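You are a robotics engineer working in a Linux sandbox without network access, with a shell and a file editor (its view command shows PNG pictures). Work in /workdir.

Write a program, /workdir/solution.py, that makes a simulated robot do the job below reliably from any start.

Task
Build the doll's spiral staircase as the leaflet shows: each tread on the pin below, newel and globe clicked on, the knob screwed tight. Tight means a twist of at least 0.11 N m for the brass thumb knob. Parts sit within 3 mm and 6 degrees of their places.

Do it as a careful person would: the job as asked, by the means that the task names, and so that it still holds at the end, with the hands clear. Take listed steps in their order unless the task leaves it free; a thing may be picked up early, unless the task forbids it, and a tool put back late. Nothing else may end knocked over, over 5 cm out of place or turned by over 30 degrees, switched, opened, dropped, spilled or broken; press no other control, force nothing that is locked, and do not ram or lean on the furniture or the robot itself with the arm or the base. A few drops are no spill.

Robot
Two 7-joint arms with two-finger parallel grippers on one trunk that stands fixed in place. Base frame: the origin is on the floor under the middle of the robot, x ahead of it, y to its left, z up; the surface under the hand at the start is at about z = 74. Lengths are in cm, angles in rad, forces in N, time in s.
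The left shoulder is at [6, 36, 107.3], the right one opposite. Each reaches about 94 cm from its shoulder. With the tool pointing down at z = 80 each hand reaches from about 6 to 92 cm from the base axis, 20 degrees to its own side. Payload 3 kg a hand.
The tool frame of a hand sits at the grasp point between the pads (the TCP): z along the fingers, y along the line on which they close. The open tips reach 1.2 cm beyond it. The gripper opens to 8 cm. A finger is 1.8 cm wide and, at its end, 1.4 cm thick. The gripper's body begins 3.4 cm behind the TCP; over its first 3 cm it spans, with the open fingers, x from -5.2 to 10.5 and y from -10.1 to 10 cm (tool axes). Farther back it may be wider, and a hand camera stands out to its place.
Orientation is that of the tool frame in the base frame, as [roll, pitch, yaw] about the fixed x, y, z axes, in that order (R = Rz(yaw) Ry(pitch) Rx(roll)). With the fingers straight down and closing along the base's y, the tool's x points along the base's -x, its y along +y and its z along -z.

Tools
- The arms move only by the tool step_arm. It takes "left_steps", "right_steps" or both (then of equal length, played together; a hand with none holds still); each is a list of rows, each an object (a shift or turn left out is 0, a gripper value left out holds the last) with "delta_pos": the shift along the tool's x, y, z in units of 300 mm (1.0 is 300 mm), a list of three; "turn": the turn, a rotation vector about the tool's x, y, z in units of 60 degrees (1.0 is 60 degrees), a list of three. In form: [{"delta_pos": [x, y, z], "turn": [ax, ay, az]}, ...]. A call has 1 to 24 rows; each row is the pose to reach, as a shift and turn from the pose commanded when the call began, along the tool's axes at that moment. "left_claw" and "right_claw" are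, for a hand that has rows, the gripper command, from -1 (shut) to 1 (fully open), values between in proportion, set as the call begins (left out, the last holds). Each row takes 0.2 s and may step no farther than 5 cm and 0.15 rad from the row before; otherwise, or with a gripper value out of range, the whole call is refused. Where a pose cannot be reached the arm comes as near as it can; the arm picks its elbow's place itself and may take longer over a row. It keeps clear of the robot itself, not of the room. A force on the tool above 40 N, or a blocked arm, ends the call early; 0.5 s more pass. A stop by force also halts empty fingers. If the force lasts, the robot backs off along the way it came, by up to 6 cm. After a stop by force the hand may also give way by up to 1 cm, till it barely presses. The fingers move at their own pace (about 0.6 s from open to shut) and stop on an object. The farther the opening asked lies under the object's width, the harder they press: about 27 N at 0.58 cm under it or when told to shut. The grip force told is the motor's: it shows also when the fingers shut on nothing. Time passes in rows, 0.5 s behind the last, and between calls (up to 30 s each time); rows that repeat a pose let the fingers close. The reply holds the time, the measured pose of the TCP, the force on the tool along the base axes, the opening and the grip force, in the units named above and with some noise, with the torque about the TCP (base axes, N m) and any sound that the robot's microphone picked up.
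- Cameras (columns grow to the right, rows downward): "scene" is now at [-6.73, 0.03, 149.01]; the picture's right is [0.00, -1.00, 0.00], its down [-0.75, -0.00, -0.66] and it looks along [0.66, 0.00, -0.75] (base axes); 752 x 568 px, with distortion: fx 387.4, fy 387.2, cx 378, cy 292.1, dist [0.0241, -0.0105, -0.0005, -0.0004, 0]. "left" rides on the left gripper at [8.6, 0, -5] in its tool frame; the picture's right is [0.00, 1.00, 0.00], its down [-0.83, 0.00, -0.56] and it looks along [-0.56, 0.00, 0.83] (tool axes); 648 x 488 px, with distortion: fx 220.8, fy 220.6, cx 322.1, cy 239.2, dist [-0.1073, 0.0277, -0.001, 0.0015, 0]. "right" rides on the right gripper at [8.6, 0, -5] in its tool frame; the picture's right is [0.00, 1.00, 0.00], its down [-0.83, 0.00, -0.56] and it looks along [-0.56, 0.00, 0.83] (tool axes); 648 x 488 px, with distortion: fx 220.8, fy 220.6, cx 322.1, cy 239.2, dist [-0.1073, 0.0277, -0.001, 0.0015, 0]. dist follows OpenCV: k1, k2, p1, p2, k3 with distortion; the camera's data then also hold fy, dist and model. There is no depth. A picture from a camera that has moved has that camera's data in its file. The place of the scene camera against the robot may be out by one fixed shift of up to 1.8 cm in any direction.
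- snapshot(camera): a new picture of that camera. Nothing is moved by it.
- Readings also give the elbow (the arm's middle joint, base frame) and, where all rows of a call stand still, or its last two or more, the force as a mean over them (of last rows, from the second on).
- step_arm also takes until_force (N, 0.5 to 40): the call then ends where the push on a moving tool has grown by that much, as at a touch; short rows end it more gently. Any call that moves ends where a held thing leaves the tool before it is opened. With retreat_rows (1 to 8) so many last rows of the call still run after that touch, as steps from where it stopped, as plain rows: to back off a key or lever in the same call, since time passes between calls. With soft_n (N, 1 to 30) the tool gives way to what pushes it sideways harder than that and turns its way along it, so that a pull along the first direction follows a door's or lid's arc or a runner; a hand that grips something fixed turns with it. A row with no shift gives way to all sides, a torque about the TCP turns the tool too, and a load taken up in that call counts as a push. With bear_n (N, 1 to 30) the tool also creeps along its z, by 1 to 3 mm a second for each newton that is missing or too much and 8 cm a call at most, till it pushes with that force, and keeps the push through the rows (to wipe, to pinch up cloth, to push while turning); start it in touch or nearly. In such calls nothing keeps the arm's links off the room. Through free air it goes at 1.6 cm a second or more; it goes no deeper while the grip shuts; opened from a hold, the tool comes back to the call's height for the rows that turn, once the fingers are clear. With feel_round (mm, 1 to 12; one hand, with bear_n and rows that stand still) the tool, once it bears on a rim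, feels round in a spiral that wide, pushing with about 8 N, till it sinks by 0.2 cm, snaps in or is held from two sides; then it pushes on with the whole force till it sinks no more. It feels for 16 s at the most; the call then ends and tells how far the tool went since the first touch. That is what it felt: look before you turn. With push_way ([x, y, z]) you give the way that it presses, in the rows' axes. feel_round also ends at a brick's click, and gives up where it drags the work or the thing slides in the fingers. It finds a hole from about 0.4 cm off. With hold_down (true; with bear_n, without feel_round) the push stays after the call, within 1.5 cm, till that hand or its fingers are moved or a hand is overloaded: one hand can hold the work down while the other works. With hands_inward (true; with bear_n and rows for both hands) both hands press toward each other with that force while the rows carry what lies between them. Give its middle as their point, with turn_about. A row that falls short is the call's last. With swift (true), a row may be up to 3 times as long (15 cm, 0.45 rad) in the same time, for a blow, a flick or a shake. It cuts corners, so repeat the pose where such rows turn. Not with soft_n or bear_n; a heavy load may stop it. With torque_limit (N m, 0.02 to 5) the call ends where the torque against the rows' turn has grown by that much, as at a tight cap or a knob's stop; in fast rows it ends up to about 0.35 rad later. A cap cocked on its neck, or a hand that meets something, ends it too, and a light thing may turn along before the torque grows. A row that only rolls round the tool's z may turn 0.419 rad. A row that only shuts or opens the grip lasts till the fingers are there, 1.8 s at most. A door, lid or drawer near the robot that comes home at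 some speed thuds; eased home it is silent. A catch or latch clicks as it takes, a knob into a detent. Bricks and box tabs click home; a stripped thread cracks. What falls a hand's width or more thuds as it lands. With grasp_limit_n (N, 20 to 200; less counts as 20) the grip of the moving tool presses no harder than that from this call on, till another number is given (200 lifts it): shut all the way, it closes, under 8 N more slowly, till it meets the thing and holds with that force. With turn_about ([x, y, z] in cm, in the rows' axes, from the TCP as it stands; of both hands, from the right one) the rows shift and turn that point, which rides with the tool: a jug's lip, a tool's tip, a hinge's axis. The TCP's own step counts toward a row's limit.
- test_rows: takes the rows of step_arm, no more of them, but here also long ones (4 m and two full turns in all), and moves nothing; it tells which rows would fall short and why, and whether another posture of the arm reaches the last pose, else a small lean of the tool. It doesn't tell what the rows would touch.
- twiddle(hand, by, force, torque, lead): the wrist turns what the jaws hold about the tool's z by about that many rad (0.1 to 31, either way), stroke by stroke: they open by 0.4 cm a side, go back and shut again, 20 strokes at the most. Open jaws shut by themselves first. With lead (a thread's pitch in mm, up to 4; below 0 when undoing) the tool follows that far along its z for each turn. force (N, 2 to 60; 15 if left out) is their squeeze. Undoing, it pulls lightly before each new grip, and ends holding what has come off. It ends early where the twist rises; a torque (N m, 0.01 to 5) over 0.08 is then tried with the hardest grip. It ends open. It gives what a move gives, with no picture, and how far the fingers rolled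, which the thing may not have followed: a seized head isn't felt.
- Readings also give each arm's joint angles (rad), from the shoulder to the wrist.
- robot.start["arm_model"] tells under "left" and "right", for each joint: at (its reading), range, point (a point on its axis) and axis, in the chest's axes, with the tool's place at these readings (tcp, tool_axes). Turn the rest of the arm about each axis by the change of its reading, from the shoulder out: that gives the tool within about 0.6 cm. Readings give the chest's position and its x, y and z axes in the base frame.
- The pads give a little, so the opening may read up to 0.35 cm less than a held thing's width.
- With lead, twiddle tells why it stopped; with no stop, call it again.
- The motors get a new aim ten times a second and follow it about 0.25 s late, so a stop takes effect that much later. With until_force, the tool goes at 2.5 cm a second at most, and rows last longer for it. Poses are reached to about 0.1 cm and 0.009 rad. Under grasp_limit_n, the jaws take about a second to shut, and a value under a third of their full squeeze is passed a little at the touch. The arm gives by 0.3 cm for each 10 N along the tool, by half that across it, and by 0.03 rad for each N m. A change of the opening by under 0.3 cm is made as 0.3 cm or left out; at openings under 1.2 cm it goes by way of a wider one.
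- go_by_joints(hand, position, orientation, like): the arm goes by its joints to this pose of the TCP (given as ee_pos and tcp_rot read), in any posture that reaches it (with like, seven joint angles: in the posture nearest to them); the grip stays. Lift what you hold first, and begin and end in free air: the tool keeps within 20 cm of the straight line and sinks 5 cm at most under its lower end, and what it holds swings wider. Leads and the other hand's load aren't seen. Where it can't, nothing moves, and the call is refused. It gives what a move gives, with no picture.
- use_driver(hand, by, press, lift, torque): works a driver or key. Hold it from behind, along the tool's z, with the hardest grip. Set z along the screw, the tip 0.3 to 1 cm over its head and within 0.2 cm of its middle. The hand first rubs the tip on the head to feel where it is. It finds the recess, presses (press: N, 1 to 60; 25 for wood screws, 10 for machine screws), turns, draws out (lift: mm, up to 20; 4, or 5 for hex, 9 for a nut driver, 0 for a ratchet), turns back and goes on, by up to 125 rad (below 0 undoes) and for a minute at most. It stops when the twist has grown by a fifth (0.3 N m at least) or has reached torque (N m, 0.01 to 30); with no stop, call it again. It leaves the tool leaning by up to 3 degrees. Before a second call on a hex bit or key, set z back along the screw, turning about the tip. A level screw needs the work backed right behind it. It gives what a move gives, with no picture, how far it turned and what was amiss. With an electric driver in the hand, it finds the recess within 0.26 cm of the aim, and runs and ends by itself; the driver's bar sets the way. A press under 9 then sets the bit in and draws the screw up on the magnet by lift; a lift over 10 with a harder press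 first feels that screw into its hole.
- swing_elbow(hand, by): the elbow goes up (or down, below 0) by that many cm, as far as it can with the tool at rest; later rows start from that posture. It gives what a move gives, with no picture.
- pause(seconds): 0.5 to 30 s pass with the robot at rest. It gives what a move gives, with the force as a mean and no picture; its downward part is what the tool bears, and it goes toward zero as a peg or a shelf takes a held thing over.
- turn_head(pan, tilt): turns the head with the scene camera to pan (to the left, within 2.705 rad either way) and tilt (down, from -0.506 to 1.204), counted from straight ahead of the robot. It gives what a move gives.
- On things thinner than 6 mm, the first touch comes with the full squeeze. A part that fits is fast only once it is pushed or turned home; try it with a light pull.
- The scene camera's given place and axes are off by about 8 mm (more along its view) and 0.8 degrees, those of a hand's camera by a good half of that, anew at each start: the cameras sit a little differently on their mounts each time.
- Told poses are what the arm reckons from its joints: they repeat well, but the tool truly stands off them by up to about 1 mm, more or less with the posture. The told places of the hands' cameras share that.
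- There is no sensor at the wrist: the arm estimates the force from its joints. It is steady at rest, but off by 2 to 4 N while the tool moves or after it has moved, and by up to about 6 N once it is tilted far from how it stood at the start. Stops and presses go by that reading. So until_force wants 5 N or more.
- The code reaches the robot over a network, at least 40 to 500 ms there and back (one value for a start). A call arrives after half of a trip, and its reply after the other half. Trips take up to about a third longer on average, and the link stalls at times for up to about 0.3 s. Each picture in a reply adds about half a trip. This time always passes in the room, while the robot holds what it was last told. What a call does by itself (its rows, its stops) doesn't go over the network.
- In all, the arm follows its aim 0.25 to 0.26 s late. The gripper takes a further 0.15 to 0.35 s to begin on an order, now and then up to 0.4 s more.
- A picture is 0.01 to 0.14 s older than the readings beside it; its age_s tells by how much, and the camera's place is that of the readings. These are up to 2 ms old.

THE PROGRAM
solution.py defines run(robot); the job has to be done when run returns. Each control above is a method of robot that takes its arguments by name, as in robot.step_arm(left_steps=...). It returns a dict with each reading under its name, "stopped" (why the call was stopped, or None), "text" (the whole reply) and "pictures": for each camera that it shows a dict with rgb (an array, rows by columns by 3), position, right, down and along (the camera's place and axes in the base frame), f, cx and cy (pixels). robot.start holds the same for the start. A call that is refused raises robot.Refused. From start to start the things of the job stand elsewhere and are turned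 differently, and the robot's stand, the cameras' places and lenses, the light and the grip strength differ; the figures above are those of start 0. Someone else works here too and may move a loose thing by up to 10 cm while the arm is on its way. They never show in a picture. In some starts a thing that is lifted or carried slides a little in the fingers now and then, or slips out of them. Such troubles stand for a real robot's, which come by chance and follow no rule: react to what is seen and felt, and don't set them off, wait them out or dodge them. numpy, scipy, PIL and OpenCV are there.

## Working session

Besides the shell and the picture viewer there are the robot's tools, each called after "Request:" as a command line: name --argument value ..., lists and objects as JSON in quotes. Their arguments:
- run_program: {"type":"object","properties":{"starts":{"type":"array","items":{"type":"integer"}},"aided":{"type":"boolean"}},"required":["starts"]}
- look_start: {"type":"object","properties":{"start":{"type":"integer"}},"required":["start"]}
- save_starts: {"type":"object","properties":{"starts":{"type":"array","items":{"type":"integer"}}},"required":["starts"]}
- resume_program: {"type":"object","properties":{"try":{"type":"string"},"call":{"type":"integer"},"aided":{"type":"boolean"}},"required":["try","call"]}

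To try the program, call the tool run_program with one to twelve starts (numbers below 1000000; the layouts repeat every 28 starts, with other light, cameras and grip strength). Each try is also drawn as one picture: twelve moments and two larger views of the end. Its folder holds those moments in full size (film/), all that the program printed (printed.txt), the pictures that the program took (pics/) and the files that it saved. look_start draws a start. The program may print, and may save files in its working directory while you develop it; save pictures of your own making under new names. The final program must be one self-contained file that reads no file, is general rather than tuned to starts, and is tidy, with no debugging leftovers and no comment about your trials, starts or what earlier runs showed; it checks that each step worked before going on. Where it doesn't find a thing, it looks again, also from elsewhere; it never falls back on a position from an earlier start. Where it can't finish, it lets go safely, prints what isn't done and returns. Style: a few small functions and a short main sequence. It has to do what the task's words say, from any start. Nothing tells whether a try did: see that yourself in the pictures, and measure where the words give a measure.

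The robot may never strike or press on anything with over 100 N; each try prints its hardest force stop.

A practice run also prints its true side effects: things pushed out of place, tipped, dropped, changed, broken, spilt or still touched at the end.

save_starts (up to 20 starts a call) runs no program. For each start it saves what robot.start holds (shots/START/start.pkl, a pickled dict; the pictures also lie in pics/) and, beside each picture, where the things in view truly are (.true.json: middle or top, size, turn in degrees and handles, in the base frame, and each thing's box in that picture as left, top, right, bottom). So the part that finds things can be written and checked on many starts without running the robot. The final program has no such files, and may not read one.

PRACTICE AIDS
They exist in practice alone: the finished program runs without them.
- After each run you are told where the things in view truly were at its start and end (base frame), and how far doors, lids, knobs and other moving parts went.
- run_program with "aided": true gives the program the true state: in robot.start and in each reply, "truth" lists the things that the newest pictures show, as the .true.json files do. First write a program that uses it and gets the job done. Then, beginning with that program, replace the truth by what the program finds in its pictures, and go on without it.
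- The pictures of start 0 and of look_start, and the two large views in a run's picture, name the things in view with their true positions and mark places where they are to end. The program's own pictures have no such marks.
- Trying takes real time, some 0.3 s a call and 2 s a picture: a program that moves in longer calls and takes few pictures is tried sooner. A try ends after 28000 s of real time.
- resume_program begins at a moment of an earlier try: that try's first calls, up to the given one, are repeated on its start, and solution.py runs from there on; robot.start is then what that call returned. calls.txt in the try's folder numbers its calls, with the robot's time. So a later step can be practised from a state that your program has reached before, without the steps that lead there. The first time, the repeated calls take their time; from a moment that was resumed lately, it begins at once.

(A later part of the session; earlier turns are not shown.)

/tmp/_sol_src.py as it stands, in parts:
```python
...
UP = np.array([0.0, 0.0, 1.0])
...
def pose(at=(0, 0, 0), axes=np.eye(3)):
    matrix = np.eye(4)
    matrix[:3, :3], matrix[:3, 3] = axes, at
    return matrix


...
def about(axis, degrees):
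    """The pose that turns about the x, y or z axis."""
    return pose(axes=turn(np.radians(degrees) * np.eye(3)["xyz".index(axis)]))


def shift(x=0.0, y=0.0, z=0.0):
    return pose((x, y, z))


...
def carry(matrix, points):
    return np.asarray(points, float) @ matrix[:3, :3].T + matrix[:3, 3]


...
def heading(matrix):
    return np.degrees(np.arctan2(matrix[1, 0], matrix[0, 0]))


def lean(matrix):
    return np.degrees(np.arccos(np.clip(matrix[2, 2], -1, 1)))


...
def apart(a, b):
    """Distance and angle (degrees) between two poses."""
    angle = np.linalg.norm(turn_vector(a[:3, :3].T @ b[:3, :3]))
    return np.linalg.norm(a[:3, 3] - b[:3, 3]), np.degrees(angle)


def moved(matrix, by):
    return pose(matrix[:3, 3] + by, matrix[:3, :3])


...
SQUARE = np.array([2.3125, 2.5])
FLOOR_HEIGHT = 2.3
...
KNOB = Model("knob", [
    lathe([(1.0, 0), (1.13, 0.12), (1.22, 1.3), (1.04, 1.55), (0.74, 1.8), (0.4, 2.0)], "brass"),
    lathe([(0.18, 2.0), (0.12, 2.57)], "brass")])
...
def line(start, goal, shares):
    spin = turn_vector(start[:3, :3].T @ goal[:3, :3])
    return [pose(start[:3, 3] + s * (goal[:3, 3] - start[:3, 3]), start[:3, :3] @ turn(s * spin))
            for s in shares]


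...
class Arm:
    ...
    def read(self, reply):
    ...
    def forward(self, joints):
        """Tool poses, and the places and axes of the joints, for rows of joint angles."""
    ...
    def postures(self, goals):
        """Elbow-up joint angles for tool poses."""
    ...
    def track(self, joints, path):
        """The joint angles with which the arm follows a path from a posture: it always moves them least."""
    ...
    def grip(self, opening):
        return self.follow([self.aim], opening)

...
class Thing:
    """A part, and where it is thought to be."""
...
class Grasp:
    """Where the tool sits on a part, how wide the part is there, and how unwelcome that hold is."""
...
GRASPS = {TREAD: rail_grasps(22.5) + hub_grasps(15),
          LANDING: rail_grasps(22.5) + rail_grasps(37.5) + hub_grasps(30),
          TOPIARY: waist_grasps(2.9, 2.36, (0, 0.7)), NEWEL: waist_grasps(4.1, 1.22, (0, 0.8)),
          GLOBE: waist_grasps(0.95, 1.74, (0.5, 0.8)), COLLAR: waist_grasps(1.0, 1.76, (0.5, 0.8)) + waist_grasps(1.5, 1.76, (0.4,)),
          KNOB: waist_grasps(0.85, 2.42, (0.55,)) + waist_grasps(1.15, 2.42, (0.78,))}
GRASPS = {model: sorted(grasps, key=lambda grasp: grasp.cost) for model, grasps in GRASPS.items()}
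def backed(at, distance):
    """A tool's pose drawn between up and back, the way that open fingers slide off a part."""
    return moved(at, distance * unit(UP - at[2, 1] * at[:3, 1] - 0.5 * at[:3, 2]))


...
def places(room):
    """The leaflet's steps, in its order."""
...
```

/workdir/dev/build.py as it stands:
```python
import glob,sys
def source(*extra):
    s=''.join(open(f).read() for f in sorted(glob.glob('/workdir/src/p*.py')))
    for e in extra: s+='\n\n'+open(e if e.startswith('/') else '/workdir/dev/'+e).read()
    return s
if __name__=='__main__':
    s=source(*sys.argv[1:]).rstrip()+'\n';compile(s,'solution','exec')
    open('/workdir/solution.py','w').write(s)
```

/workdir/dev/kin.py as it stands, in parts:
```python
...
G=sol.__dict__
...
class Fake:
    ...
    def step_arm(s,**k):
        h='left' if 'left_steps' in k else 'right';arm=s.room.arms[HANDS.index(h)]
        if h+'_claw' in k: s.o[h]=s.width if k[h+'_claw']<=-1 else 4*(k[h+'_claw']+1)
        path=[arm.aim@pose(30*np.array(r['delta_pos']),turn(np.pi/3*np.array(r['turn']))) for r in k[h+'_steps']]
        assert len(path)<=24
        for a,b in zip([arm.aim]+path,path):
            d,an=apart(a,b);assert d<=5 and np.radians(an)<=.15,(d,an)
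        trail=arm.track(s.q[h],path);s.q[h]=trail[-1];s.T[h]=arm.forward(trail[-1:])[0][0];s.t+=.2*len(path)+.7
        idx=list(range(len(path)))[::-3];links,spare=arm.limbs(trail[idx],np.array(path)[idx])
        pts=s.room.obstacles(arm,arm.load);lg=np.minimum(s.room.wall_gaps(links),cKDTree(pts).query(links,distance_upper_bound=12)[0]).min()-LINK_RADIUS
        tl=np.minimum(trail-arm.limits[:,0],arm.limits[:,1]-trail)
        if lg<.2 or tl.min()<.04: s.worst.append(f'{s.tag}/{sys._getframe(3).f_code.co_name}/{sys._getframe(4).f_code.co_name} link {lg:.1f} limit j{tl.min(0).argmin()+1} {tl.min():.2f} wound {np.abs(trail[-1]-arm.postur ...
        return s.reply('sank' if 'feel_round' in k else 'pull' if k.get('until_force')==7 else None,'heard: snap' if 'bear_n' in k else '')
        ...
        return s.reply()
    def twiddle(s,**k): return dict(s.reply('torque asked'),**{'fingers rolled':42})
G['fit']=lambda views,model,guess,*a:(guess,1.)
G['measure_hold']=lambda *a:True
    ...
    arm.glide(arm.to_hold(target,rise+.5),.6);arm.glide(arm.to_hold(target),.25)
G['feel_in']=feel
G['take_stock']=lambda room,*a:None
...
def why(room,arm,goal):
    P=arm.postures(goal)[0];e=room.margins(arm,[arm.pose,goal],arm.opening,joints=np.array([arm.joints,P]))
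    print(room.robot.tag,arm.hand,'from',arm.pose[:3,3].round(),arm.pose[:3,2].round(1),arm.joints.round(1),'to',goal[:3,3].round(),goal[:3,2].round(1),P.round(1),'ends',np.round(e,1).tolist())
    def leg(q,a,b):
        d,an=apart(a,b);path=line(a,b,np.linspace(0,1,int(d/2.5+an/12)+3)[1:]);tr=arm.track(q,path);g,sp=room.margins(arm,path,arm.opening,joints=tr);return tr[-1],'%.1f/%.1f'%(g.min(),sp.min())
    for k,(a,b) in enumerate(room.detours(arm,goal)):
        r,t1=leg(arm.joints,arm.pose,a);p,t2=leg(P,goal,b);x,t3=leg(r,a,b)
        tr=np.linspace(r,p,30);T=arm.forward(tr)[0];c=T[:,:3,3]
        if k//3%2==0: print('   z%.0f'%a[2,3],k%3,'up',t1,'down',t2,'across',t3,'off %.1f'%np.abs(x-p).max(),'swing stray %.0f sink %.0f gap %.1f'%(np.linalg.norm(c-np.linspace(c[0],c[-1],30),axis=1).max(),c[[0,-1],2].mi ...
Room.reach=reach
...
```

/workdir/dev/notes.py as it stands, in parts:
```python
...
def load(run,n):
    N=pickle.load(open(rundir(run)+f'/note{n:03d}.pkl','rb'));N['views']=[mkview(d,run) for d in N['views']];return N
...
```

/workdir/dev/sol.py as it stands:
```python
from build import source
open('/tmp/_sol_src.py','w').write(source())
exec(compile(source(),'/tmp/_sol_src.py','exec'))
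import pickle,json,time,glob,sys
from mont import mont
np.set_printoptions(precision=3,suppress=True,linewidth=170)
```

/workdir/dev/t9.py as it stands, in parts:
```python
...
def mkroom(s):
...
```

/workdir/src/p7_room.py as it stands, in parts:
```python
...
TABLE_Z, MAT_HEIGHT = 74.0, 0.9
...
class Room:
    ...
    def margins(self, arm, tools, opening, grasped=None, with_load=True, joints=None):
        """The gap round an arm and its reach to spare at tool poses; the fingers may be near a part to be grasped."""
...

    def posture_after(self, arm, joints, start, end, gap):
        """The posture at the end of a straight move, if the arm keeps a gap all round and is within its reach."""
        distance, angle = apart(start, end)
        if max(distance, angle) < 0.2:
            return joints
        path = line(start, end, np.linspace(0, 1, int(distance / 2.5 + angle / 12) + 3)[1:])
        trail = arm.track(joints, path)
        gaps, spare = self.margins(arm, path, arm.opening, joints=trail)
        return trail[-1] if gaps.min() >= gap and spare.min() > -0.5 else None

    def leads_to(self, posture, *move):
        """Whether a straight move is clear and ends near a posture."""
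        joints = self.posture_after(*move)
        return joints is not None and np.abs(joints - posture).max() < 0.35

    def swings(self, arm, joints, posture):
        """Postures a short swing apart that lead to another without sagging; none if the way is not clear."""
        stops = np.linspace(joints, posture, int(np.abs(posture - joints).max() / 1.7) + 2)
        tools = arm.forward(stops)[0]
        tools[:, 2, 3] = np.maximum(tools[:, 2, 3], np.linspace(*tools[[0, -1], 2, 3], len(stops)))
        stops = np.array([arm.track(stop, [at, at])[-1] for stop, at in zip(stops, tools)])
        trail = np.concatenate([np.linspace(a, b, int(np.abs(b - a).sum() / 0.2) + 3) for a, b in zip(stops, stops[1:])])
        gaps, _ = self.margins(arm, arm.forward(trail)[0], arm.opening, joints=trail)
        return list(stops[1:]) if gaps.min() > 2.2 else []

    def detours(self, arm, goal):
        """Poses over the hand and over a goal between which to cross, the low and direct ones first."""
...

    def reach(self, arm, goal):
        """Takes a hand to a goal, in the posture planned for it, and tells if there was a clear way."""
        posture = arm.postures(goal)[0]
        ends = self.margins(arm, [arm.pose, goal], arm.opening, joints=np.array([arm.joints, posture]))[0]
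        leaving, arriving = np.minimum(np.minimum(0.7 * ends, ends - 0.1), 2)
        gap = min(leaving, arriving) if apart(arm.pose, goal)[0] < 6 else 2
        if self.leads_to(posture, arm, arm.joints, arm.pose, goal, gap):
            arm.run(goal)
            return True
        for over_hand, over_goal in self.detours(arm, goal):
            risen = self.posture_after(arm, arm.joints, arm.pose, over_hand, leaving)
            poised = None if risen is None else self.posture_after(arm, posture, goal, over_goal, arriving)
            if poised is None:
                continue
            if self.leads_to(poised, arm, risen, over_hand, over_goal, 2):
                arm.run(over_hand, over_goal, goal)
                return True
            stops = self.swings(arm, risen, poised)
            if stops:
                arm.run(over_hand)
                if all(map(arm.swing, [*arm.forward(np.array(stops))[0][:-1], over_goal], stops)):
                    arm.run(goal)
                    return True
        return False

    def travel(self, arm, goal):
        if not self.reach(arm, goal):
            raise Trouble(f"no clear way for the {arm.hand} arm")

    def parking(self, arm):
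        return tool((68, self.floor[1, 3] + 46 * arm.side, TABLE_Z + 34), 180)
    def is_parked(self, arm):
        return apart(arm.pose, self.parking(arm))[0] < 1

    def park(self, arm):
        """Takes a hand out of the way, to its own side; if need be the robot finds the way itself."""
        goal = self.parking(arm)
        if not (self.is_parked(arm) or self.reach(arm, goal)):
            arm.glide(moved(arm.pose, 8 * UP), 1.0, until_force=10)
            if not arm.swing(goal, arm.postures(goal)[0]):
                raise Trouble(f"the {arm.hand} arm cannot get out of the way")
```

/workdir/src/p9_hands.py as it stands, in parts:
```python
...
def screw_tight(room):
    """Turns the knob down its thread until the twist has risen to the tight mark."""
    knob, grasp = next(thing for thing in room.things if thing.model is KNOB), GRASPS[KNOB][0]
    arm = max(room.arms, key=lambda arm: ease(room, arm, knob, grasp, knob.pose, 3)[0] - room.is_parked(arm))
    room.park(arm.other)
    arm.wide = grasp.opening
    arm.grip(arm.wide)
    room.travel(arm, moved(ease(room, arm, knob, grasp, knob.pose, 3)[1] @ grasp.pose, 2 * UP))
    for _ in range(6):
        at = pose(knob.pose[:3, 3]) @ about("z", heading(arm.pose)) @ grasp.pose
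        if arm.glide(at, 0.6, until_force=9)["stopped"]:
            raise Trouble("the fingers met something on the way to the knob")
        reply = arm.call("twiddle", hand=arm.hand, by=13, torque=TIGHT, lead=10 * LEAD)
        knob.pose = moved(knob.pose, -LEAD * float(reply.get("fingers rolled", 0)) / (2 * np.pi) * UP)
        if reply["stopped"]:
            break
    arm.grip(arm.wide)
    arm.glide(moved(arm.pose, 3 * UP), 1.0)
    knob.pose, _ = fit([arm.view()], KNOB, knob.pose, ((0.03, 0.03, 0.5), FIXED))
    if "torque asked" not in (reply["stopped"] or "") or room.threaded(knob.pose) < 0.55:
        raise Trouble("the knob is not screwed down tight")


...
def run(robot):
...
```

```bash
cd /workdir; python - <<'E'
s=open('src/p7_room.py').read()
s=s.replace("np.abs(posture - joints).max() / 1.7","np.abs(posture - joints).max() / 1.3")
a=s.index('    def leads_to(');b=s.index('    def swings(')
s=s[:a]+s[b:]
a=s.index('    def reach(');b=s.index('    def travel(')
s=s[:a]+'''    def reach(self, arm, goal):
        """Takes a hand to a goal, in the posture planned for it, and tells if there was a clear way."""
        posture = arm.postures(goal)[0]
        ends = self.margins(arm, [arm.pose, goal], arm.opening, joints=np.array([arm.joints, posture]))[0]
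        leaving, arriving = np.minimum(np.minimum(0.7 * ends, ends - 0.1), 2)

        def suits(joints, wanted):
            return joints is not None and np.abs(joints - wanted).max() < 0.15 + 0.1 * max(arriving, 0)

        gap = min(leaving, arriving) if apart(arm.pose, goal)[0] < 6 else 2
        if suits(self.posture_after(arm, arm.joints, arm.pose, goal, gap), posture):
            arm.run(goal)
            return True
        for over_hand, over_goal in self.detours(arm, goal):
            risen = self.posture_after(arm, arm.joints, arm.pose, over_hand, leaving)
            poised = None if risen is None else self.posture_after(arm, posture, goal, over_goal, arriving)
            if poised is None:
                continue
            if suits(self.posture_after(arm, risen, over_hand, over_goal, 2), poised):
                arm.run(over_hand, over_goal, goal)
                return True
            stops = self.swings(arm, risen, poised)
            if stops:
                arm.run(over_hand)
                if all(map(arm.swing, [*arm.forward(np.array(stops))[0][:-1], over_goal], stops)):
                    arm.run(goal)
                    return True
        return False

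'''+s[b:]
open('src/p7_room.py','w').write(s)

s=open('src/p9_hands.py').read()
a=s.index('    knob, grasp = next(');b=s.index('    for _ in range(6):\n        at = pose(knob')
s=s[:a]+'''    knob, grasp = next(thing for thing in room.things if thing.model is KNOB), GRASPS[KNOB][0]
    over = pose(knob.pose[:3, 3] + 2 * UP) @ about("z", 180) @ grasp.pose
    arm = max(room.arms, key=lambda arm: min(room.margins(arm, [over], grasp.opening)[1][0], 4) - room.is_parked(arm))
    room.park(arm.other)
    arm.wide = grasp.opening
    arm.grip(arm.wide)
    # The wrist starts from the middle of its range.
    room.travel(arm, over @ about("z", arm.side * np.degrees(arm.postures(over)[0, 6] - arm.limits[6].mean())))
'''+s[b:]
open('src/p9_hands.py','w').write(s)
s=open('dev/kin.py').read()
s=s.replace("G['feel_in']=feel","G['feel_in']=feel;G['start_thread']=feel")
s=s.replace("def twiddle(s,**k): return","def twiddle(s,**k):\n        s.worst.append('twiddle '+k['hand']+str(s.q[k['hand']].round(1)));return")
open('dev/kin.py','w').write(s)
E
(WHY=1 OMP_NUM_THREADS=1 python dev/kin.py 2 7 > /tmp/k1.txt 2>&1 & 
cat > /tmp/t.py <<'E'
import sys;sys.path.insert(0,'/workdir/dev')
from t9 import *
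room=mkroom(17)
print(room.floor[:3,3])
for t in room.things: print(t.model.name,(t.pose[:3,3]-room.floor[:3,3]).round(1),round(heading(t.pose)),round(lean(t.pose)))
for f in glob.glob('/workdir/shots/17/pics/*.true.json'):
    for t in json.load(open(f))['things']:
        if 'knob' in t['name'] or 'collar' in t['name']: print(f[-20:],t)
E
OMP_NUM_THREADS=1 python /tmp/t.py; wait); cat /tmp/k1.txt | cut -c1-220
```

```text
[75.4 -8.  76.3]
tread [-16.6  22.3  -1.4] -105 0
tread [-15.8 -15.6  -1.4] 175 0
tread [-22.   35.1  -1.4] -94 0
tread [-20.6 -35.7  -1.4] 64 0
tread [-6.4 12.8 -1.4] 92 0
tread [ -7.4 -12.3  -1.4] -92 0
tread [-8.  29.  -1.4] 98 0
tread [-12.3 -38.6  -1.4] 3 0
tread [ 0.3 18.6 -1.4] 10 0
tread [  3.4 -21.1  -1.4] 64 0
tread [ 6.7 28.5 -1.4] 109 0
landing [ 15.8 -30.   -1.4] -171 0
collar [-23.1   1.   -2.3] -92 0
topiary [-20.8   5.1  -1.4] -77 0
knob [ 9.1 12.8 -1.4] 105 0
newel [-16.6  -0.6  -1.4] -90 0
/000_scene.true.json {'name': 'wooden collar', 'centre': [52.3, -7.0, 74.8], 'size': [1.8, 1.8, 2.0], 'yaw': -92.0, 'tilt': 90, 'foot_top_z': [73.7, 76.0], 'box': [371, 330, 378, 340]}
/000_scene.true.json {'name': 'brass thumb knob', 'centre': [84.5, 4.8, 76.2], 'size': [2.5, 2.5, 2.6], 'yaw': 105.0, 'tilt': 0, 'foot_top_z': [74.9, 77.5], 'box': [327, 258, 334, 266]}
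/000_right.true.json {'name': 'wooden collar', 'centre': [52.3, -7.0, 74.8], 'size': [1.8, 1.8, 2.0], 'yaw': -92.0, 'tilt': 90, 'foot_top_z': [73.7, 76.0], 'box': [455, 110, 473, 126]}
/000_right.true.json {'name': 'brass thumb knob', 'centre': [84.5, 4.8, 76.2], 'size': [2.5, 2.5, 2.6], 'yaw': 105.0, 'tilt': 0, 'foot_top_z': [74.9, 77.5], 'box': [459, 267, 473, 279]}
s/000_left.true.json {'name': 'wooden collar', 'centre': [52.3, -7.0, 74.8], 'size': [1.8, 1.8, 2.0], 'yaw': -92.0, 'tilt': 90, 'foot_top_z': [73.7, 76.0], 'box': [136, 158, 154, 174]}
s/000_left.true.json {'name': 'brass thumb knob', 'centre': [84.5, 4.8, 76.2], 'size': [2.5, 2.5, 2.6], 'yaw': 105.0, 'tilt': 0, 'foot_top_z': [74.9, 77.5], 'box': [246, 302, 259, 315]}
tre12.4r55 right from [ 68. -39. 108.] [ 0. -0. -1.] [-0.   0.2 -0.   1.8  0.   1.2 -0. ] to [ 60. -32.  88.] [ 0.2  0.8 -0.6] [-0.2  0.4  0.1  2.2  1.2  1.   0.7] ends [[3.0, 1.8], [14.5, 10.6]]
   z108 0 up 3.0/14.5 down 1.8/10.6 across 1.8/10.6 off 0.0 swing stray 3 sink 0 gap 1.8 0 [-0.2  0.1  0.1  0.5  1.2 -0.1  0.7]
   z108 1 up 3.0/15.4 down 1.1/9.9 across 1.1/9.9 off 0.1 swing stray 2 sink 0 gap 1.1 0 [-0.2  0.2  0.   0.4  1.2 -0.1  0.7]
   z108 2 up 3.0/11.7 down -0.3/8.4 across -0.3/8.4 off 0.1 swing stray 2 sink 0 gap -0.3 0 [-0.2  0.3  0.   0.2  1.2 -0.   0.6]
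   z108 0 up 3.0/14.5 down 1.8/10.3 across 1.8/10.3 off 0.1 swing stray 2 sink 0 gap 1.8 0 [-0.2 -0.   0.1  0.5  1.2 -0.1  0.9]
   z108 1 up 3.0/15.4 down 1.1/9.5 across 1.1/9.5 off 0.1 swing stray 2 sink 0 gap 1.1 0 [-0.2  0.   0.   0.4  1.2 -0.   0.8]
   z108 2 up 3.0/11.7 down -0.3/8.0 across -0.3/8.0 off 0.1 swing stray 2 sink 0 gap -0.3 0 [-0.2  0.2  0.   0.2  1.1  0.   0.8]
   z108 0 up 3.0/14.5 down 1.8/10.3 across 1.8/10.6 off 0.1 swing stray 2 sink 0 gap 1.8 0 [-0.2 -0.2  0.   0.5  1.1  0.   1. ]
   z108 1 up 3.0/15.4 down 1.1/9.8 across 1.1/9.8 off 0.1 swing stray 2 sink 0 gap 1.1 0 [-0.2 -0.1  0.   0.4  1.1  0.1  1. ]
   z108 2 up 3.0/11.7 down -0.3/8.4 across -0.3/8.4 off 0.1 swing stray 3 sink 0 gap -0.3 0 [-0.2  0.  -0.   0.2  1.1  0.1  1. ]
   z112 0 up 3.0/12.7 down 1.8/10.3 across 1.8/11.6 off 0.1 swing stray 2 sink 1 gap 1.8 0 [-0.2 -0.3  0.   0.5  1.  -0.   1.2]
   z112 1 up 3.0/14.9 down 1.1/9.9 across 1.1/10.9 off 0.1 swing stray 2 sink 2 gap 1.1 0 [-0.2 -0.2  0.   0.4  1.   0.   1.2]
   z112 2 up 3.0/12.9 down -0.3/9.1 across -0.3/9.5 off 0.1 swing stray 2 sink 2 gap -0.3 0 [-0.2 -0.1 -0.   0.2  1.   0.1  1.1]
   z120 0 up 3.0/8.8 down 1.8/10.3 across 1.8/7.9 off 0.1 swing stray 2 sink 1 gap 1.8 0 [-0.2 -0.3  0.   0.6  1.  -0.1  1.3]
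   z120 1 up 3.0/11.7 down 1.1/10.0 across 1.1/10.5 off 0.1 swing stray 2 sink 2 gap 1.1 0 [-0.2 -0.3  0.   0.5  1.  -0.   1.3]
   z120 2 up 3.0/15.1 down -0.3/9.4 across -0.3/10.8 off 0.1 swing stray 2 sink 2 gap -0.3 0 [-0.3 -0.1 -0.   0.3  1.   0.   1.3]
tre12.0r55 right from [ 68. -39. 108.] [ 0. -0. -1.] [-0.   0.2 -0.   1.8  0.   1.2 -0. ] to [ 60. -32.  88.] [ 0.2  0.8 -0.6] [-0.2  0.4  0.1  2.2  1.2  1.   0.7] ends [[3.0, 1.8], [14.5, 10.6]]
   z108 0 up 3.0/14.5 down 1.8/10.6 across 1.8/10.6 off 0.0 swing stray 3 sink 0 gap 1.8 0 [-0.2  0.1  0.1  0.5  1.2 -0.1  0.7]
   z108 1 up 3.0/15.4 down 1.1/9.9 across 1.1/9.9 off 0.1 swing stray 2 sink 0 gap 1.1 0 [-0.2  0.2  0.   0.4  1.2 -0.1  0.7]
   z108 2 up 3.0/11.7 down -0.3/8.4 across -0.3/8.4 off 0.1 swing stray 2 sink 0 gap -0.3 0 [-0.2  0.3  0.   0.2  1.2 -0.   0.6]
   z108 0 up 3.0/14.5 down 1.8/10.3 across 1.8/10.3 off 0.1 swing stray 2 sink 0 gap 1.8 0 [-0.2 -0.   0.1  0.5  1.2 -0.1  0.9]
   z108 1 up 3.0/15.4 down 1.1/9.5 across 1.1/9.5 off 0.1 swing stray 2 sink 0 gap 1.1 0 [-0.2  0.   0.   0.4  1.2 -0.   0.8]
   z108 2 up 3.0/11.7 down -0.3/8.0 across -0.3/8.0 off 0.1 swing stray 2 sink 0 gap -0.3 0 [-0.2  0.2  0.   0.2  1.1  0.   0.8]
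   z108 0 up 3.0/14.5 down 1.8/10.3 across 1.8/10.6 off 0.1 swing stray 2 sink 0 gap 1.8 0 [-0.2 -0.2  0.   0.5  1.1  0.   1. ]
   z108 1 up 3.0/15.4 down 1.1/9.8 across 1.1/9.8 off 0.1 swing stray 2 sink 0 gap 1.1 0 [-0.2 -0.1  0.   0.4  1.1  0.1  1. ]
   z108 2 up 3.0/11.7 down -0.3/8.4 across -0.3/8.4 off 0.1 swing stray 3 sink 0 gap -0.3 0 [-0.2  0.  -0.   0.2  1.1  0.1  1. ]
   z112 0 up 3.0/12.7 down 1.8/10.3 across 1.8/11.6 off 0.1 swing stray 2 sink 1 gap 1.8 0 [-0.2 -0.3  0.   0.5  1.  -0.   1.2]
   z112 1 up 3.0/14.9 down 1.1/9.9 across 1.1/10.9 off 0.1 swing stray 2 sink 2 gap 1.1 0 [-0.2 -0.2  0.   0.4  1.   0.   1.2]
   z112 2 up 3.0/12.9 down -0.3/9.1 across -0.3/9.5 off 0.1 swing stray 2 sink 2 gap -0.3 0 [-0.2 -0.1 -0.   0.2  1.   0.1  1.1]
   z120 0 up 3.0/8.8 down 1.8/10.3 across 1.8/7.9 off 0.1 swing stray 2 sink 1 gap 1.8 0 [-0.2 -0.3  0.   0.6  1.  -0.1  1.3]
   z120 1 up 3.0/11.7 down 1.1/10.0 across 1.1/10.5 off 0.1 swing stray 2 sink 2 gap 1.1 0 [-0.2 -0.3  0.   0.5  1.  -0.   1.3]
   z120 2 up 3.0/15.1 down -0.3/9.4 across -0.3/10.8 off 0.1 swing stray 2 sink 2 gap -0.3 0 [-0.3 -0.1 -0.   0.3  1.   0.   1.3]
2 [65.4  7. ] views 20 16 moves 1014s swings 45 calls 429 cpu 71 reach 13 max 0.6 01.3l15 02.7l0 01.0l45 11.8r45 22.3l55 32.2l55 42.1l55 51.9r55 62.4l55 71.8r65 82.4r45 92.5l30 102.6l30 112.6r15 122.1l0 142.1l0
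     noway tre12.4r55 travel/take
     !!tre12.4r55: no clear way for the right arm; looking again
     noway tre12.0r55 travel/take
     !!tre12.0r55: no clear way for the right arm; looking again
     twiddle left[ 0.1  0.5  0.4  1.7 -0.2  1.1 -0.7]
7 [75.4  2. ] views 18 14 moves 954s swings 47 calls 397 cpu 52 reach 10 max 0.7 01.4l-30 02.7l0 02.3r55 12.0r55 22.4l55 32.0l55 41.6r55 51.6r55 62.2l55 71.5l65 81.4r30 92.0r30 101.6r0 112.4r45 121.3l0 141.5l0
     tre71.5l65 sink 4.8
     twiddle left[ 0.3  0.9  0.2  0.9 -0.2  1.4 -0.8]
```

```bash
cd /workdir; python - <<'E'
s=open('src/p7_room.py').read()
a=s.index('    def posture_after(');b=s.index('    def travel(')
s=s[:a]+'''    def reach(self, arm, goal):
        """Takes a hand to a goal, and tells if there was a clear way."""
        return Trip(self, arm, goal).go()

'''+s[b:]
s+='''

class Trip:
    """A move through free air that ends in the posture with which the goal was planned."""

    def __init__(self, room, arm, goal):
        self.room, self.arm, self.goal = room, arm, goal
        self.posture, self.ends = arm.postures(goal)[0], np.array([arm.pose, goal])
        gaps, _ = room.margins(arm, self.ends, arm.opening, joints=np.array([arm.joints, self.posture]))
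        self.end_gaps = np.minimum(0.7 * gaps, gaps - 0.1)

    def is_clear(self, tools, joints):
        """Whether the arm is within its reach and keeps a gap of 2 cm, or less near an end that is itself tight."""
        away = np.linalg.norm(tools[:, None, :2, 3] - self.ends[:, :2, 3], axis=2)
        gaps, spare = self.room.margins(self.arm, tools, self.arm.opening, joints=joints)
        return np.all(gaps > np.minimum(self.end_gaps + 0.15 * away, 2).min(1)) and spare.min() > -0.5

    def straight(self, joints, start, end):
        """The posture at the end of a straight move, if that is clear."""
        distance, angle = apart(start, end)
        if max(distance, angle) < 0.2:
            return joints
        path = np.array(line(start, end, np.linspace(0, 1, int(distance / 2.5 + angle / 12) + 3)[1:]))
        trail = self.arm.track(joints, path)
        return trail[-1] if self.is_clear(path, trail) else None

    def suits(self, joints, wanted):
        return joints is not None and np.abs(joints - wanted).max() < 0.15 + 0.1 * np.clip(self.end_gaps[1], 0, 2)

    def swings(self, joints, wanted):
        """Postures a short swing apart that lead to another without sagging; none if that way is not clear."""
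        arm = self.arm
        stops = np.linspace(joints, wanted, int(np.abs(wanted - joints).max() / 1.3) + 2)
        tools = arm.forward(stops)[0]
        tools[:, 2, 3] = np.maximum(tools[:, 2, 3], np.linspace(*tools[[0, -1], 2, 3], len(stops)))
        stops = np.array([arm.track(stop, [at, at])[-1] for stop, at in zip(stops, tools)])
        trail = np.concatenate([np.linspace(a, b, int(np.abs(b - a).sum() / 0.2) + 3)[1:]
                                for a, b in zip(stops, stops[1:])])
        return stops[1:] if self.is_clear(arm.forward(trail)[0], trail) else stops[:0]

    def crossings(self):
        """Poses over the hand and over the goal between which to cross, the low and direct ones first."""
        arm, goal = self.arm, self.goal
        hanging = 1 + goal[2, 3] - carry(goal @ arm.held, arm.load.model.cloud)[:, 2].min() if arm.load else 3.0
        home = arm.pivots[0] + [45, 0, 0]
        for height in np.arange(max(self.ends[:, 2, 3].min(), TABLE_Z + 10 + hanging), TABLE_Z + 50, 4):
            for pull in (0, 0.2, 0.6):
                yield [moved(end, pull * (home - end[:3, 3]) * [1, 1, 0] + max(height - end[2, 3], 0) * UP)
                       for end in (arm.pose, goal)]

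    def go(self):
        """Moves straight, or else up, across and down; across by the joints where a line would wind the arm."""
        arm, goal = self.arm, self.goal
        if self.suits(self.straight(arm.joints, arm.pose, goal), self.posture):
            arm.run(goal)
            return True
        for over_hand, over_goal in self.crossings():
            risen = self.straight(arm.joints, arm.pose, over_hand)
            poised = None if risen is None else self.straight(self.posture, goal, over_goal)
            if poised is None:
                continue
            if self.suits(self.straight(risen, over_hand, over_goal), poised):
                arm.run(over_hand, over_goal, goal)
                return True
            stops = self.swings(risen, poised)
            if len(stops):
                arm.run(over_hand)
                if all(map(arm.swing, [*arm.forward(stops)[0][:-1], over_goal], stops)):
                    arm.run(goal)
                    return True
        return False
'''
open('src/p7_room.py','w').write(s)
s=open('dev/kin.py').read()
s=s.replace("room.detours(arm,goal)","Trip(room,arm,goal).crossings()").replace("len(room.swings(arm,r,p))","len(Trip(room,arm,goal).swings(r,p))")
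s=s.replace("{sys._getframe(3).f_code.co_name}/{sys._getframe(4).f_code.co_name} link","{sys._getframe(3).f_code.co_name}/{sys._getframe(4).f_code.co_name} link")
open('dev/kin.py','w').write(s)
E
(WHY=1 OMP_NUM_THREADS=1 python dev/kin.py 2 7 3 20 19 > /tmp/k1.txt 2>&1 & 
cat > /tmp/t.py <<'E'
import sys;sys.path.insert(0,'/workdir/dev')
from t9 import *
room=mkroom(17);print(SQUARE,FLOOR_HEIGHT)
k=[t for t in room.things if t.model is KNOB][0];room.things=[t for t in room.things if t is not k]
for extra in (1.7,1.2,.9):
 for h,back in ((.85,.55),(1.15,.78)):
  best=[]
  for arm in room.arms:
   for tilt in range(-60,61,5):
    g=Grasp('w',shift(z=h),tilt,back,2.42,0);T=np.array([k.pose@about('z',a)@g.pose for a in range(0,360,5)])
    st=[backed(t,hh) for hh in (0,3,7) for t in T]
    m=np.reshape(room.margins(arm,st,2.42+extra,k),(2,3,-1));gap,sp=m.min(1);sc=np.minimum(gap,sp);i=sc.argmax()
    best.append((round(sc[i],2),arm.hand,tilt,round(heading(T[i])),m[:,:,i].round(1).tolist()))
  print(extra,h,sorted(best)[::-1][:2])
E
OMP_NUM_THREADS=1 python /tmp/t.py; wait); cat /tmp/k1.txt | cut -c1-220
```

```text
[2.312 2.5  ] 2.3
1.7 0.85 [(np.float64(-1.09), 'left', -20, -165, [[-1.1, 0.6, 1.0], [0.3, 1.0, 1.9]]), (np.float64(-1.52), 'left', 25, 15, [[-1.5, 0.7, 2.4], [1.1, 2.0, 2.9]])]
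1.7 1.15 [(np.float64(0.03), 'right', 40, 35, [[0.0, 0.8, 0.8], [0.9, 2.4, 3.8]]), (np.float64(0.03), 'left', 40, 35, [[0.0, 0.8, 0.8], [0.5, 1.3, 2.2]])]
1.2 0.85 [(np.float64(-1.09), 'left', -20, -165, [[-1.1, 0.6, 1.0], [0.3, 1.0, 1.9]]), (np.float64(-1.52), 'left', 25, 15, [[-1.5, 0.7, 2.4], [1.1, 2.0, 2.9]])]
1.2 1.15 [(np.float64(0.03), 'right', 40, 35, [[0.0, 0.8, 0.8], [0.9, 2.4, 3.8]]), (np.float64(0.03), 'left', 40, 35, [[0.0, 0.8, 0.8], [0.5, 1.3, 2.2]])]
0.9 0.85 [(np.float64(-0.59), 'left', -15, 165, [[-0.6, 1.4, 3.0], [0.2, 0.9, 1.7]]), (np.float64(-1.09), 'left', -20, 165, [[-1.1, 0.9, 3.0], [1.4, 2.3, 3.3]])]
0.9 1.15 [(np.float64(0.03), 'right', 40, 35, [[0.0, 0.8, 0.8], [0.9, 2.4, 3.8]]), (np.float64(0.03), 'left', 40, 35, [[0.0, 0.8, 0.8], [0.5, 1.3, 2.2]])]
2 [65.4  7. ] views 20 16 moves 1000s swings 45 calls 419 cpu 57 reach 12 max 0.6 01.3l15 02.7l0 01.0l45 12.4r55 22.3l55 32.2l55 42.1l55 51.9r55 62.4l55 71.8r65 82.4r45 92.5l30 102.6l30 112.6r15 122.1l0 142.1l0
     twiddle left[ 0.3  0.4  0.2  1.7 -0.1  1.  -0.8]
7 [75.4  2. ] views 18 14 moves 950s swings 47 calls 395 cpu 45 reach 9 max 0.4 01.4l-30 02.7l0 02.3r55 12.0r55 22.4l55 32.0l55 41.6r55 51.6r55 62.2l55 71.5l65 81.4r30 92.0r30 101.6r0 112.4r45 121.3l0 141.5l0
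     tre71.5l65 sink 4.8
     twiddle left[ 0.4  0.9  0.2  0.9 -0.1  1.4 -0.8]
3 [55.4  7. ] views 17 14 moves 927s swings 27 calls 374 cpu 35 reach 10 max 0.8 02.0l0 02.5l0 02.4r55 12.3r55 22.3l55 31.6l45 41.4l45 51.8l45 62.4l55 72.3r55 82.4l45 92.6l30 102.6l30 112.6r45 122.1r0 142.2r0
     noway kno142.2r0 side_look/take
     twiddle right[ 0.2  0.5  0.6  1.7 -0.3  1.1 -0.7]
20 [ 75.4 -13. ] views 16 14 moves 1021s swings 51 calls 430 cpu 85 reach 11 max 0.7 00.7r15 02.7r0 02.4r55 12.4r55 21.6l55 30.9r-45 42.4r55 52.1r55 61.9l65 72.3r55 82.4l45 92.6l45 102.2r0 112.4r45 121.9r0 142.1r0
     twiddle right[ 0.1  0.7  0.3  1.3 -0.2  1.2 -0.7]
19 [65.4  2. ] views 20 16 moves 959s swings 36 calls 390 cpu 41 reach 12 max 0.7 01.7l0 02.7l0 02.0r55 12.4r55 22.4l55 32.4l55 42.0l55 52.3r55 62.4l55 71.6r55 82.4l45 92.5r30 102.4r0 112.6r30 122.1l0 142.2r0
     twiddle right[ 0.4  0.6  0.2  1.4 -0.1  1.1 -0.8]
```

Request:
look_start --start 17

```text
time_s: 0.0
left_ee_pos: [52.35, 20.24, 102.7]
left_tcp_rot: [3.142, 0.0, 3.138]
left_force: [0.0, 0.0, 0.0]
left_wrist_torque: [0.0, 0.0, 0.0]
left_grip_width: 8.0
left_grasp_force: 0.1
left_joint angles: [0.246, -0.12, 0.08, 2.328, 0.012, 0.934, 0.316]
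left_elbow: [10.1, 34.32, 139.7]
right_ee_pos: [58.17, -28.93, 106.68]
right_tcp_rot: [3.142, 0.0, -3.142]
right_force: [0.0, 0.0, 0.0]
right_wrist_torque: [0.0, 0.0, 0.0]
right_grip_width: 8.0
right_grasp_force: 0.0
right_joint angles: [0.084, -0.058, 0.051, 2.15, 0.003, 1.049, 0.133]
right_elbow: [12.28, -35.1, 139.3]
chest position: [0.01, -0.0, 107.29]
chest axes: [[1.0, 0.0, 0.0], [0.0, 1.0, 0.0], [0.0, 0.0, 1.0]]
head pan, tilt: [-0.12, 0.791]
pictures: runs/030_start17/pics/000_scene.png, runs/030_start17/pics/000_right.png, runs/030_start17/pics/000_left.png
```

```bash
cd /workdir; python - <<'E'
import cv2,numpy as np
a=cv2.imread('shots/17/pics/000_scene.png')[190:370,260:500];b=cv2.imread('shots/17/pics/000_right.png')[190:370,360:600][::-1,::-1];c=cv2.imread('shots/17/pics/000_left.png')[210:390,120:360][::-1,::-1]
im=np.concatenate([cv2.resize(x,None,fx=2.6,fy=2.6,interpolation=cv2.INTER_CUBIC) for x in (a,b,c)],1)
cv2.imwrite('/tmp/a.png',im)
E
```

```text
(no output)
```

View /tmp/a.png

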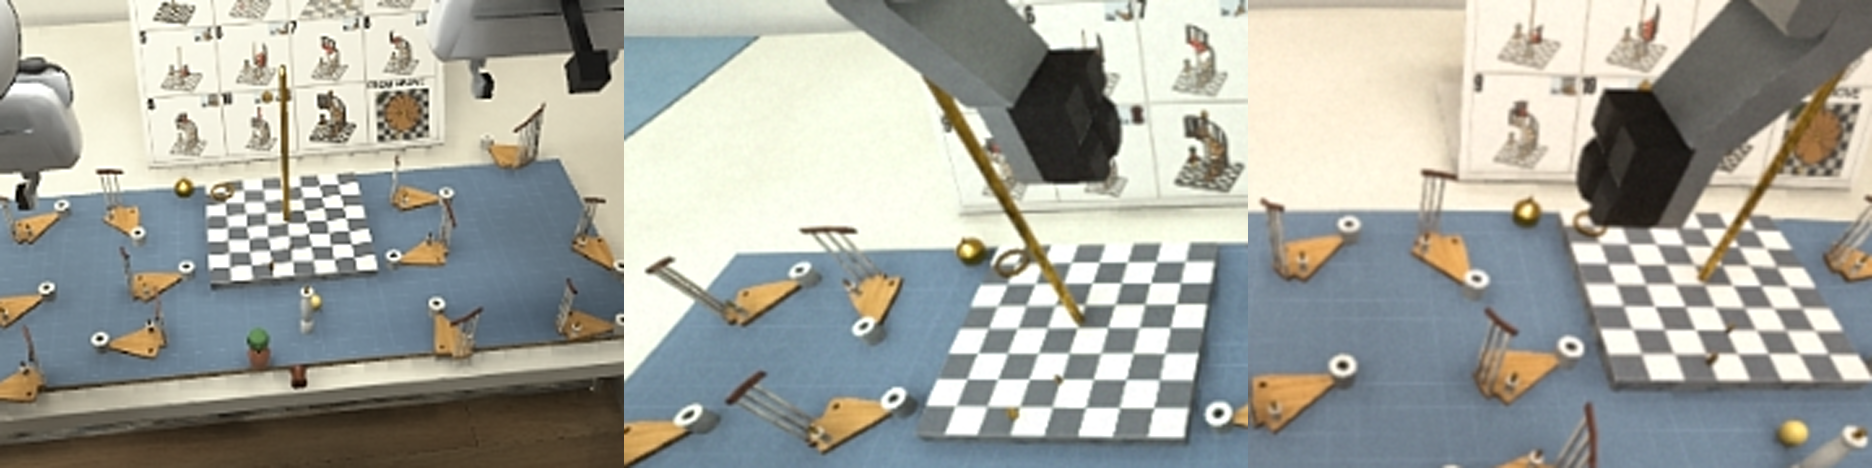

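```bash
cd /workdir; cat > /tmp/t.py <<'E'
import sys;sys.path.insert(0,'/workdir/dev')
from t9 import *
room=mkroom(17)
k=[t for t in room.things if t.model is KNOB][0]
fin=[Thing(p.model,p.pose) for p in places(room)]
for name,things in (('bare',[]),('topiary',fin[:1]),('finished',fin[:-1])):
 room.things=things
 for extra in (1.7,1.1):
  for h,back in ((1.15,.78),(1.3,.9)):
   best=[]
   for arm in room.arms:
    for tilt in range(-70,71,5):
     g=Grasp('w',shift(z=h),tilt,back,2.42,0);T=np.array([k.pose@about('z',a)@g.pose for a in range(0,360,5)])
     st=[backed(t,hh) for hh in (0,3,7) for t in T]
     m=np.reshape(room.margins(arm,st,2.42+extra,k),(2,3,-1));gap,sp=m.min(1);sc=np.minimum(gap,sp);i=sc.argmax()
     best.append((float(round(sc[i],2)),arm.hand,tilt,round(heading(T[i])),m[:,:,i].round(1).tolist()))
   print(name,extra,h,sorted(best)[::-1][:3],flush=True)
E
OMP_NUM_THREADS=1 python /tmp/t.py
```

```text
bare 1.7 1.15 [(0.03, 'right', 40, 35, [[0.0, 0.8, 0.8], [0.9, 2.4, 3.8]]), (0.03, 'left', 40, 35, [[0.0, 0.8, 0.8], [0.5, 1.3, 2.2]]), (0.02, 'left', 30, 30, [[0.0, 1.9, 2.0], [0.5, 1.3, 2.1]])]
bare 1.7 1.3 [(0.14, 'right', 35, 35, [[0.1, 0.8, 0.8], [0.6, 1.8, 3.4]]), (0.14, 'left', 35, 35, [[0.1, 0.8, 0.8], [0.3, 1.1, 1.9]]), (0.12, 'right', 40, 35, [[0.1, 0.8, 0.8], [1.1, 2.5, 3.8]])]
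bare 1.1 1.15 [(0.03, 'right', 40, 35, [[0.0, 0.8, 0.8], [0.9, 2.4, 3.8]]), (0.03, 'left', 40, 35, [[0.0, 0.8, 0.8], [0.5, 1.3, 2.2]]), (0.02, 'left', 30, 30, [[0.0, 1.9, 2.0], [0.5, 1.3, 2.1]])]
bare 1.1 1.3 [(0.23, 'left', 55, -40, [[0.2, 2.1, 3.0], [0.8, 1.6, 2.4]]), (0.14, 'right', 35, 35, [[0.1, 0.8, 0.8], [0.6, 1.8, 3.4]]), (0.14, 'left', 35, 35, [[0.1, 0.8, 0.8], [0.3, 1.1, 1.9]])]
topiary 1.7 1.15 [(0.01, 'left', 55, -40, [[0.0, 1.3, 3.0], [0.7, 1.6, 2.3]]), (0.0, 'right', 40, 10, [[0.0, 0.0, 0.7], [0.6, 1.8, 3.3]]), (0.0, 'right', 35, 15, [[0.0, 0.0, 0.5], [0.3, 1.5, 2.9]])]
topiary 1.7 1.3 [(0.07, 'left', 55, -40, [[0.1, 1.3, 3.0], [0.8, 1.6, 2.4]]), (0.0, 'right', 45, 15, [[0.0, 0.0, 0.0], [1.1, 2.5, 4.2]]), (0.0, 'right', 40, 15, [[0.0, 0.0, 0.0], [0.9, 2.2, 3.8]])]
topiary 1.1 1.15 [(0.01, 'left', 55, -40, [[0.0, 1.5, 3.0], [0.7, 1.6, 2.3]]), (0.0, 'right', 40, 15, [[0.0, 0.0, 0.0], [0.7, 2.0, 3.6]]), (0.0, 'right', 35, 15, [[0.0, 0.0, 0.5], [0.3, 1.5, 2.9]])]
topiary 1.1 1.3 [(0.23, 'left', 55, -40, [[0.2, 1.6, 3.0], [0.8, 1.6, 2.4]]), (0.0, 'right', 45, 15, [[0.0, 0.0, 0.0], [1.1, 2.5, 4.2]]), (0.0, 'right', 40, 15, [[0.0, 0.0, 0.0], [0.9, 2.2, 3.8]])]
finished 1.7 1.15 [(0.01, 'left', 55, -40, [[0.0, 1.3, 2.9], [0.7, 1.6, 2.3]]), (0.0, 'left', 40, 10, [[0.0, 0.0, 0.0], [3.2, 4.4, 5.7]]), (0.0, 'left', 35, 15, [[0.0, 0.0, 0.0], [2.5, 3.5, 4.7]])]
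finished 1.7 1.3 [(0.07, 'left', 55, -40, [[0.1, 1.3, 2.8], [0.8, 1.6, 2.4]]), (0.0, 'left', 45, -30, [[0.0, 0.9, 0.3], [1.4, 1.4, 1.3]]), (0.0, 'left', 40, -30, [[0.0, 0.2, 0.0], [2.4, 2.4, 2.4]])]
finished 1.1 1.15 [(0.01, 'left', 55, -40, [[0.0, 1.5, 2.9], [0.7, 1.6, 2.3]]), (0.0, 'left', 50, -30, [[0.0, 1.3, 0.7], [0.4, 0.3, 0.0]]), (0.0, 'left', 45, -30, [[0.0, 1.1, 0.2], [1.4, 1.4, 1.3]])]
finished 1.1 1.3 [(0.23, 'left', 55, -40, [[0.2, 1.6, 2.8], [0.8, 1.6, 2.4]]), (0.0, 'left', 50, -25, [[0.0, 1.0, 0.0], [3.8, 3.5, 3.4]]), (0.0, 'left', 45, -30, [[0.0, 1.1, 0.3], [1.4, 1.4, 1.3]])]
```

```bash
cd /workdir; cat dev/main.py; python dev/build.py devhooks.py main.py; python -m pyflakes solution.py 2>/dev/null | head; cp solution.py dev/sol_031.py
```

```text
QUIET|={'spot_pads'}
_choose=choose
def choose(room,place):
    t=time.time();p=_choose(room,place)
    print(f'PLAN c{room.robot.calls} {place.model.name} z{place.pose[2,3]-room.floor[2,3]:.1f} {"" if p.place is place else "STOPOVER "+p.thing.model.name+" "}{p.arm.hand} {p.grasp.kind} {p.grasp.tilt} score {p.score:.2f} from {p.thing.pose[:3,3].round(1)} lean {lean(p.thing.pose):.0f} ({time.time()-t:.0f}s)')
    return p
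_stock=take_stock
def take_stock(room,*a,**k):
    _stock(room,*a,**k)
    print('STOCK c%d'%room.robot.calls,'lacks',[m.name for m in KIT if room.lacks(m)],' '.join(f'{t.model.name[:3]}{t.middle.round(1).tolist()}'+(f'L{lean(t.pose):.0f}' if lean(t.pose)>3 else '') for t in room.things if not t.placed))
_run=run;_gb=get_bearings
def get_bearings(room):
    if room.floor is None: _gb(room);save_state(room);print('floor',room.floor[:3,3],heading(room.floor))
def run(robot):
    global Room
    robot=Spy(robot);room,more=load_state(robot)
    if room: Room=lambda r:room
    _run(robot);summary()
LOG=[]
def summary():
    print('\n'*3+'.'*1500);print('SUMMARY t',SPY[0].time,'calls',SPY[0].calls,'|',' | '.join(LOG))
QUIET|={'best_of','<listcomp>'}
_cal=calibrate
def calibrate(views,z):
    r=_cal(views,z);pickle.dump(([_dump(v) for v in views],r),open('views.pkl','wb'));return r
QUIET|={'measure_hold'}
_mh=measure_hold
def measure_hold(arm,views=None):
    views=views or [arm.view()];before=arm.held;ok=_mh(arm,views);vs=[v.from_tool() for v in views]
    w=arm.pose@arm.held
    note('hold',vs,arm.load.model,arm.held,_fit(vs,arm.load.model,arm.held,(.02,.002),(2,))[1],before,w=(w[:3,3]-FLOOR[0][:3,3]).round(2).tolist()+rpy(w).tolist(),g=arm.opening)
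    return ok
FLOOR=[None];_fill=fill
def fill(room,place):
    FLOOR[0]=room.floor;c=room.robot.calls;_fill(room,place)
    if room.robot.calls>c: save_state(room)
_call=Arm.call
def _armcall(self,control,**k):
    r=_call(self,control,**k)
    if control=='twiddle' or 'feel_round' in k: print('   FELT',self.robot.calls,[l for l in r['text'].split('\n') if l.startswith(('fingers','strokes','the '))],self.pose[:3,3],self.opening)
    return r
Arm.call=_armcall
```

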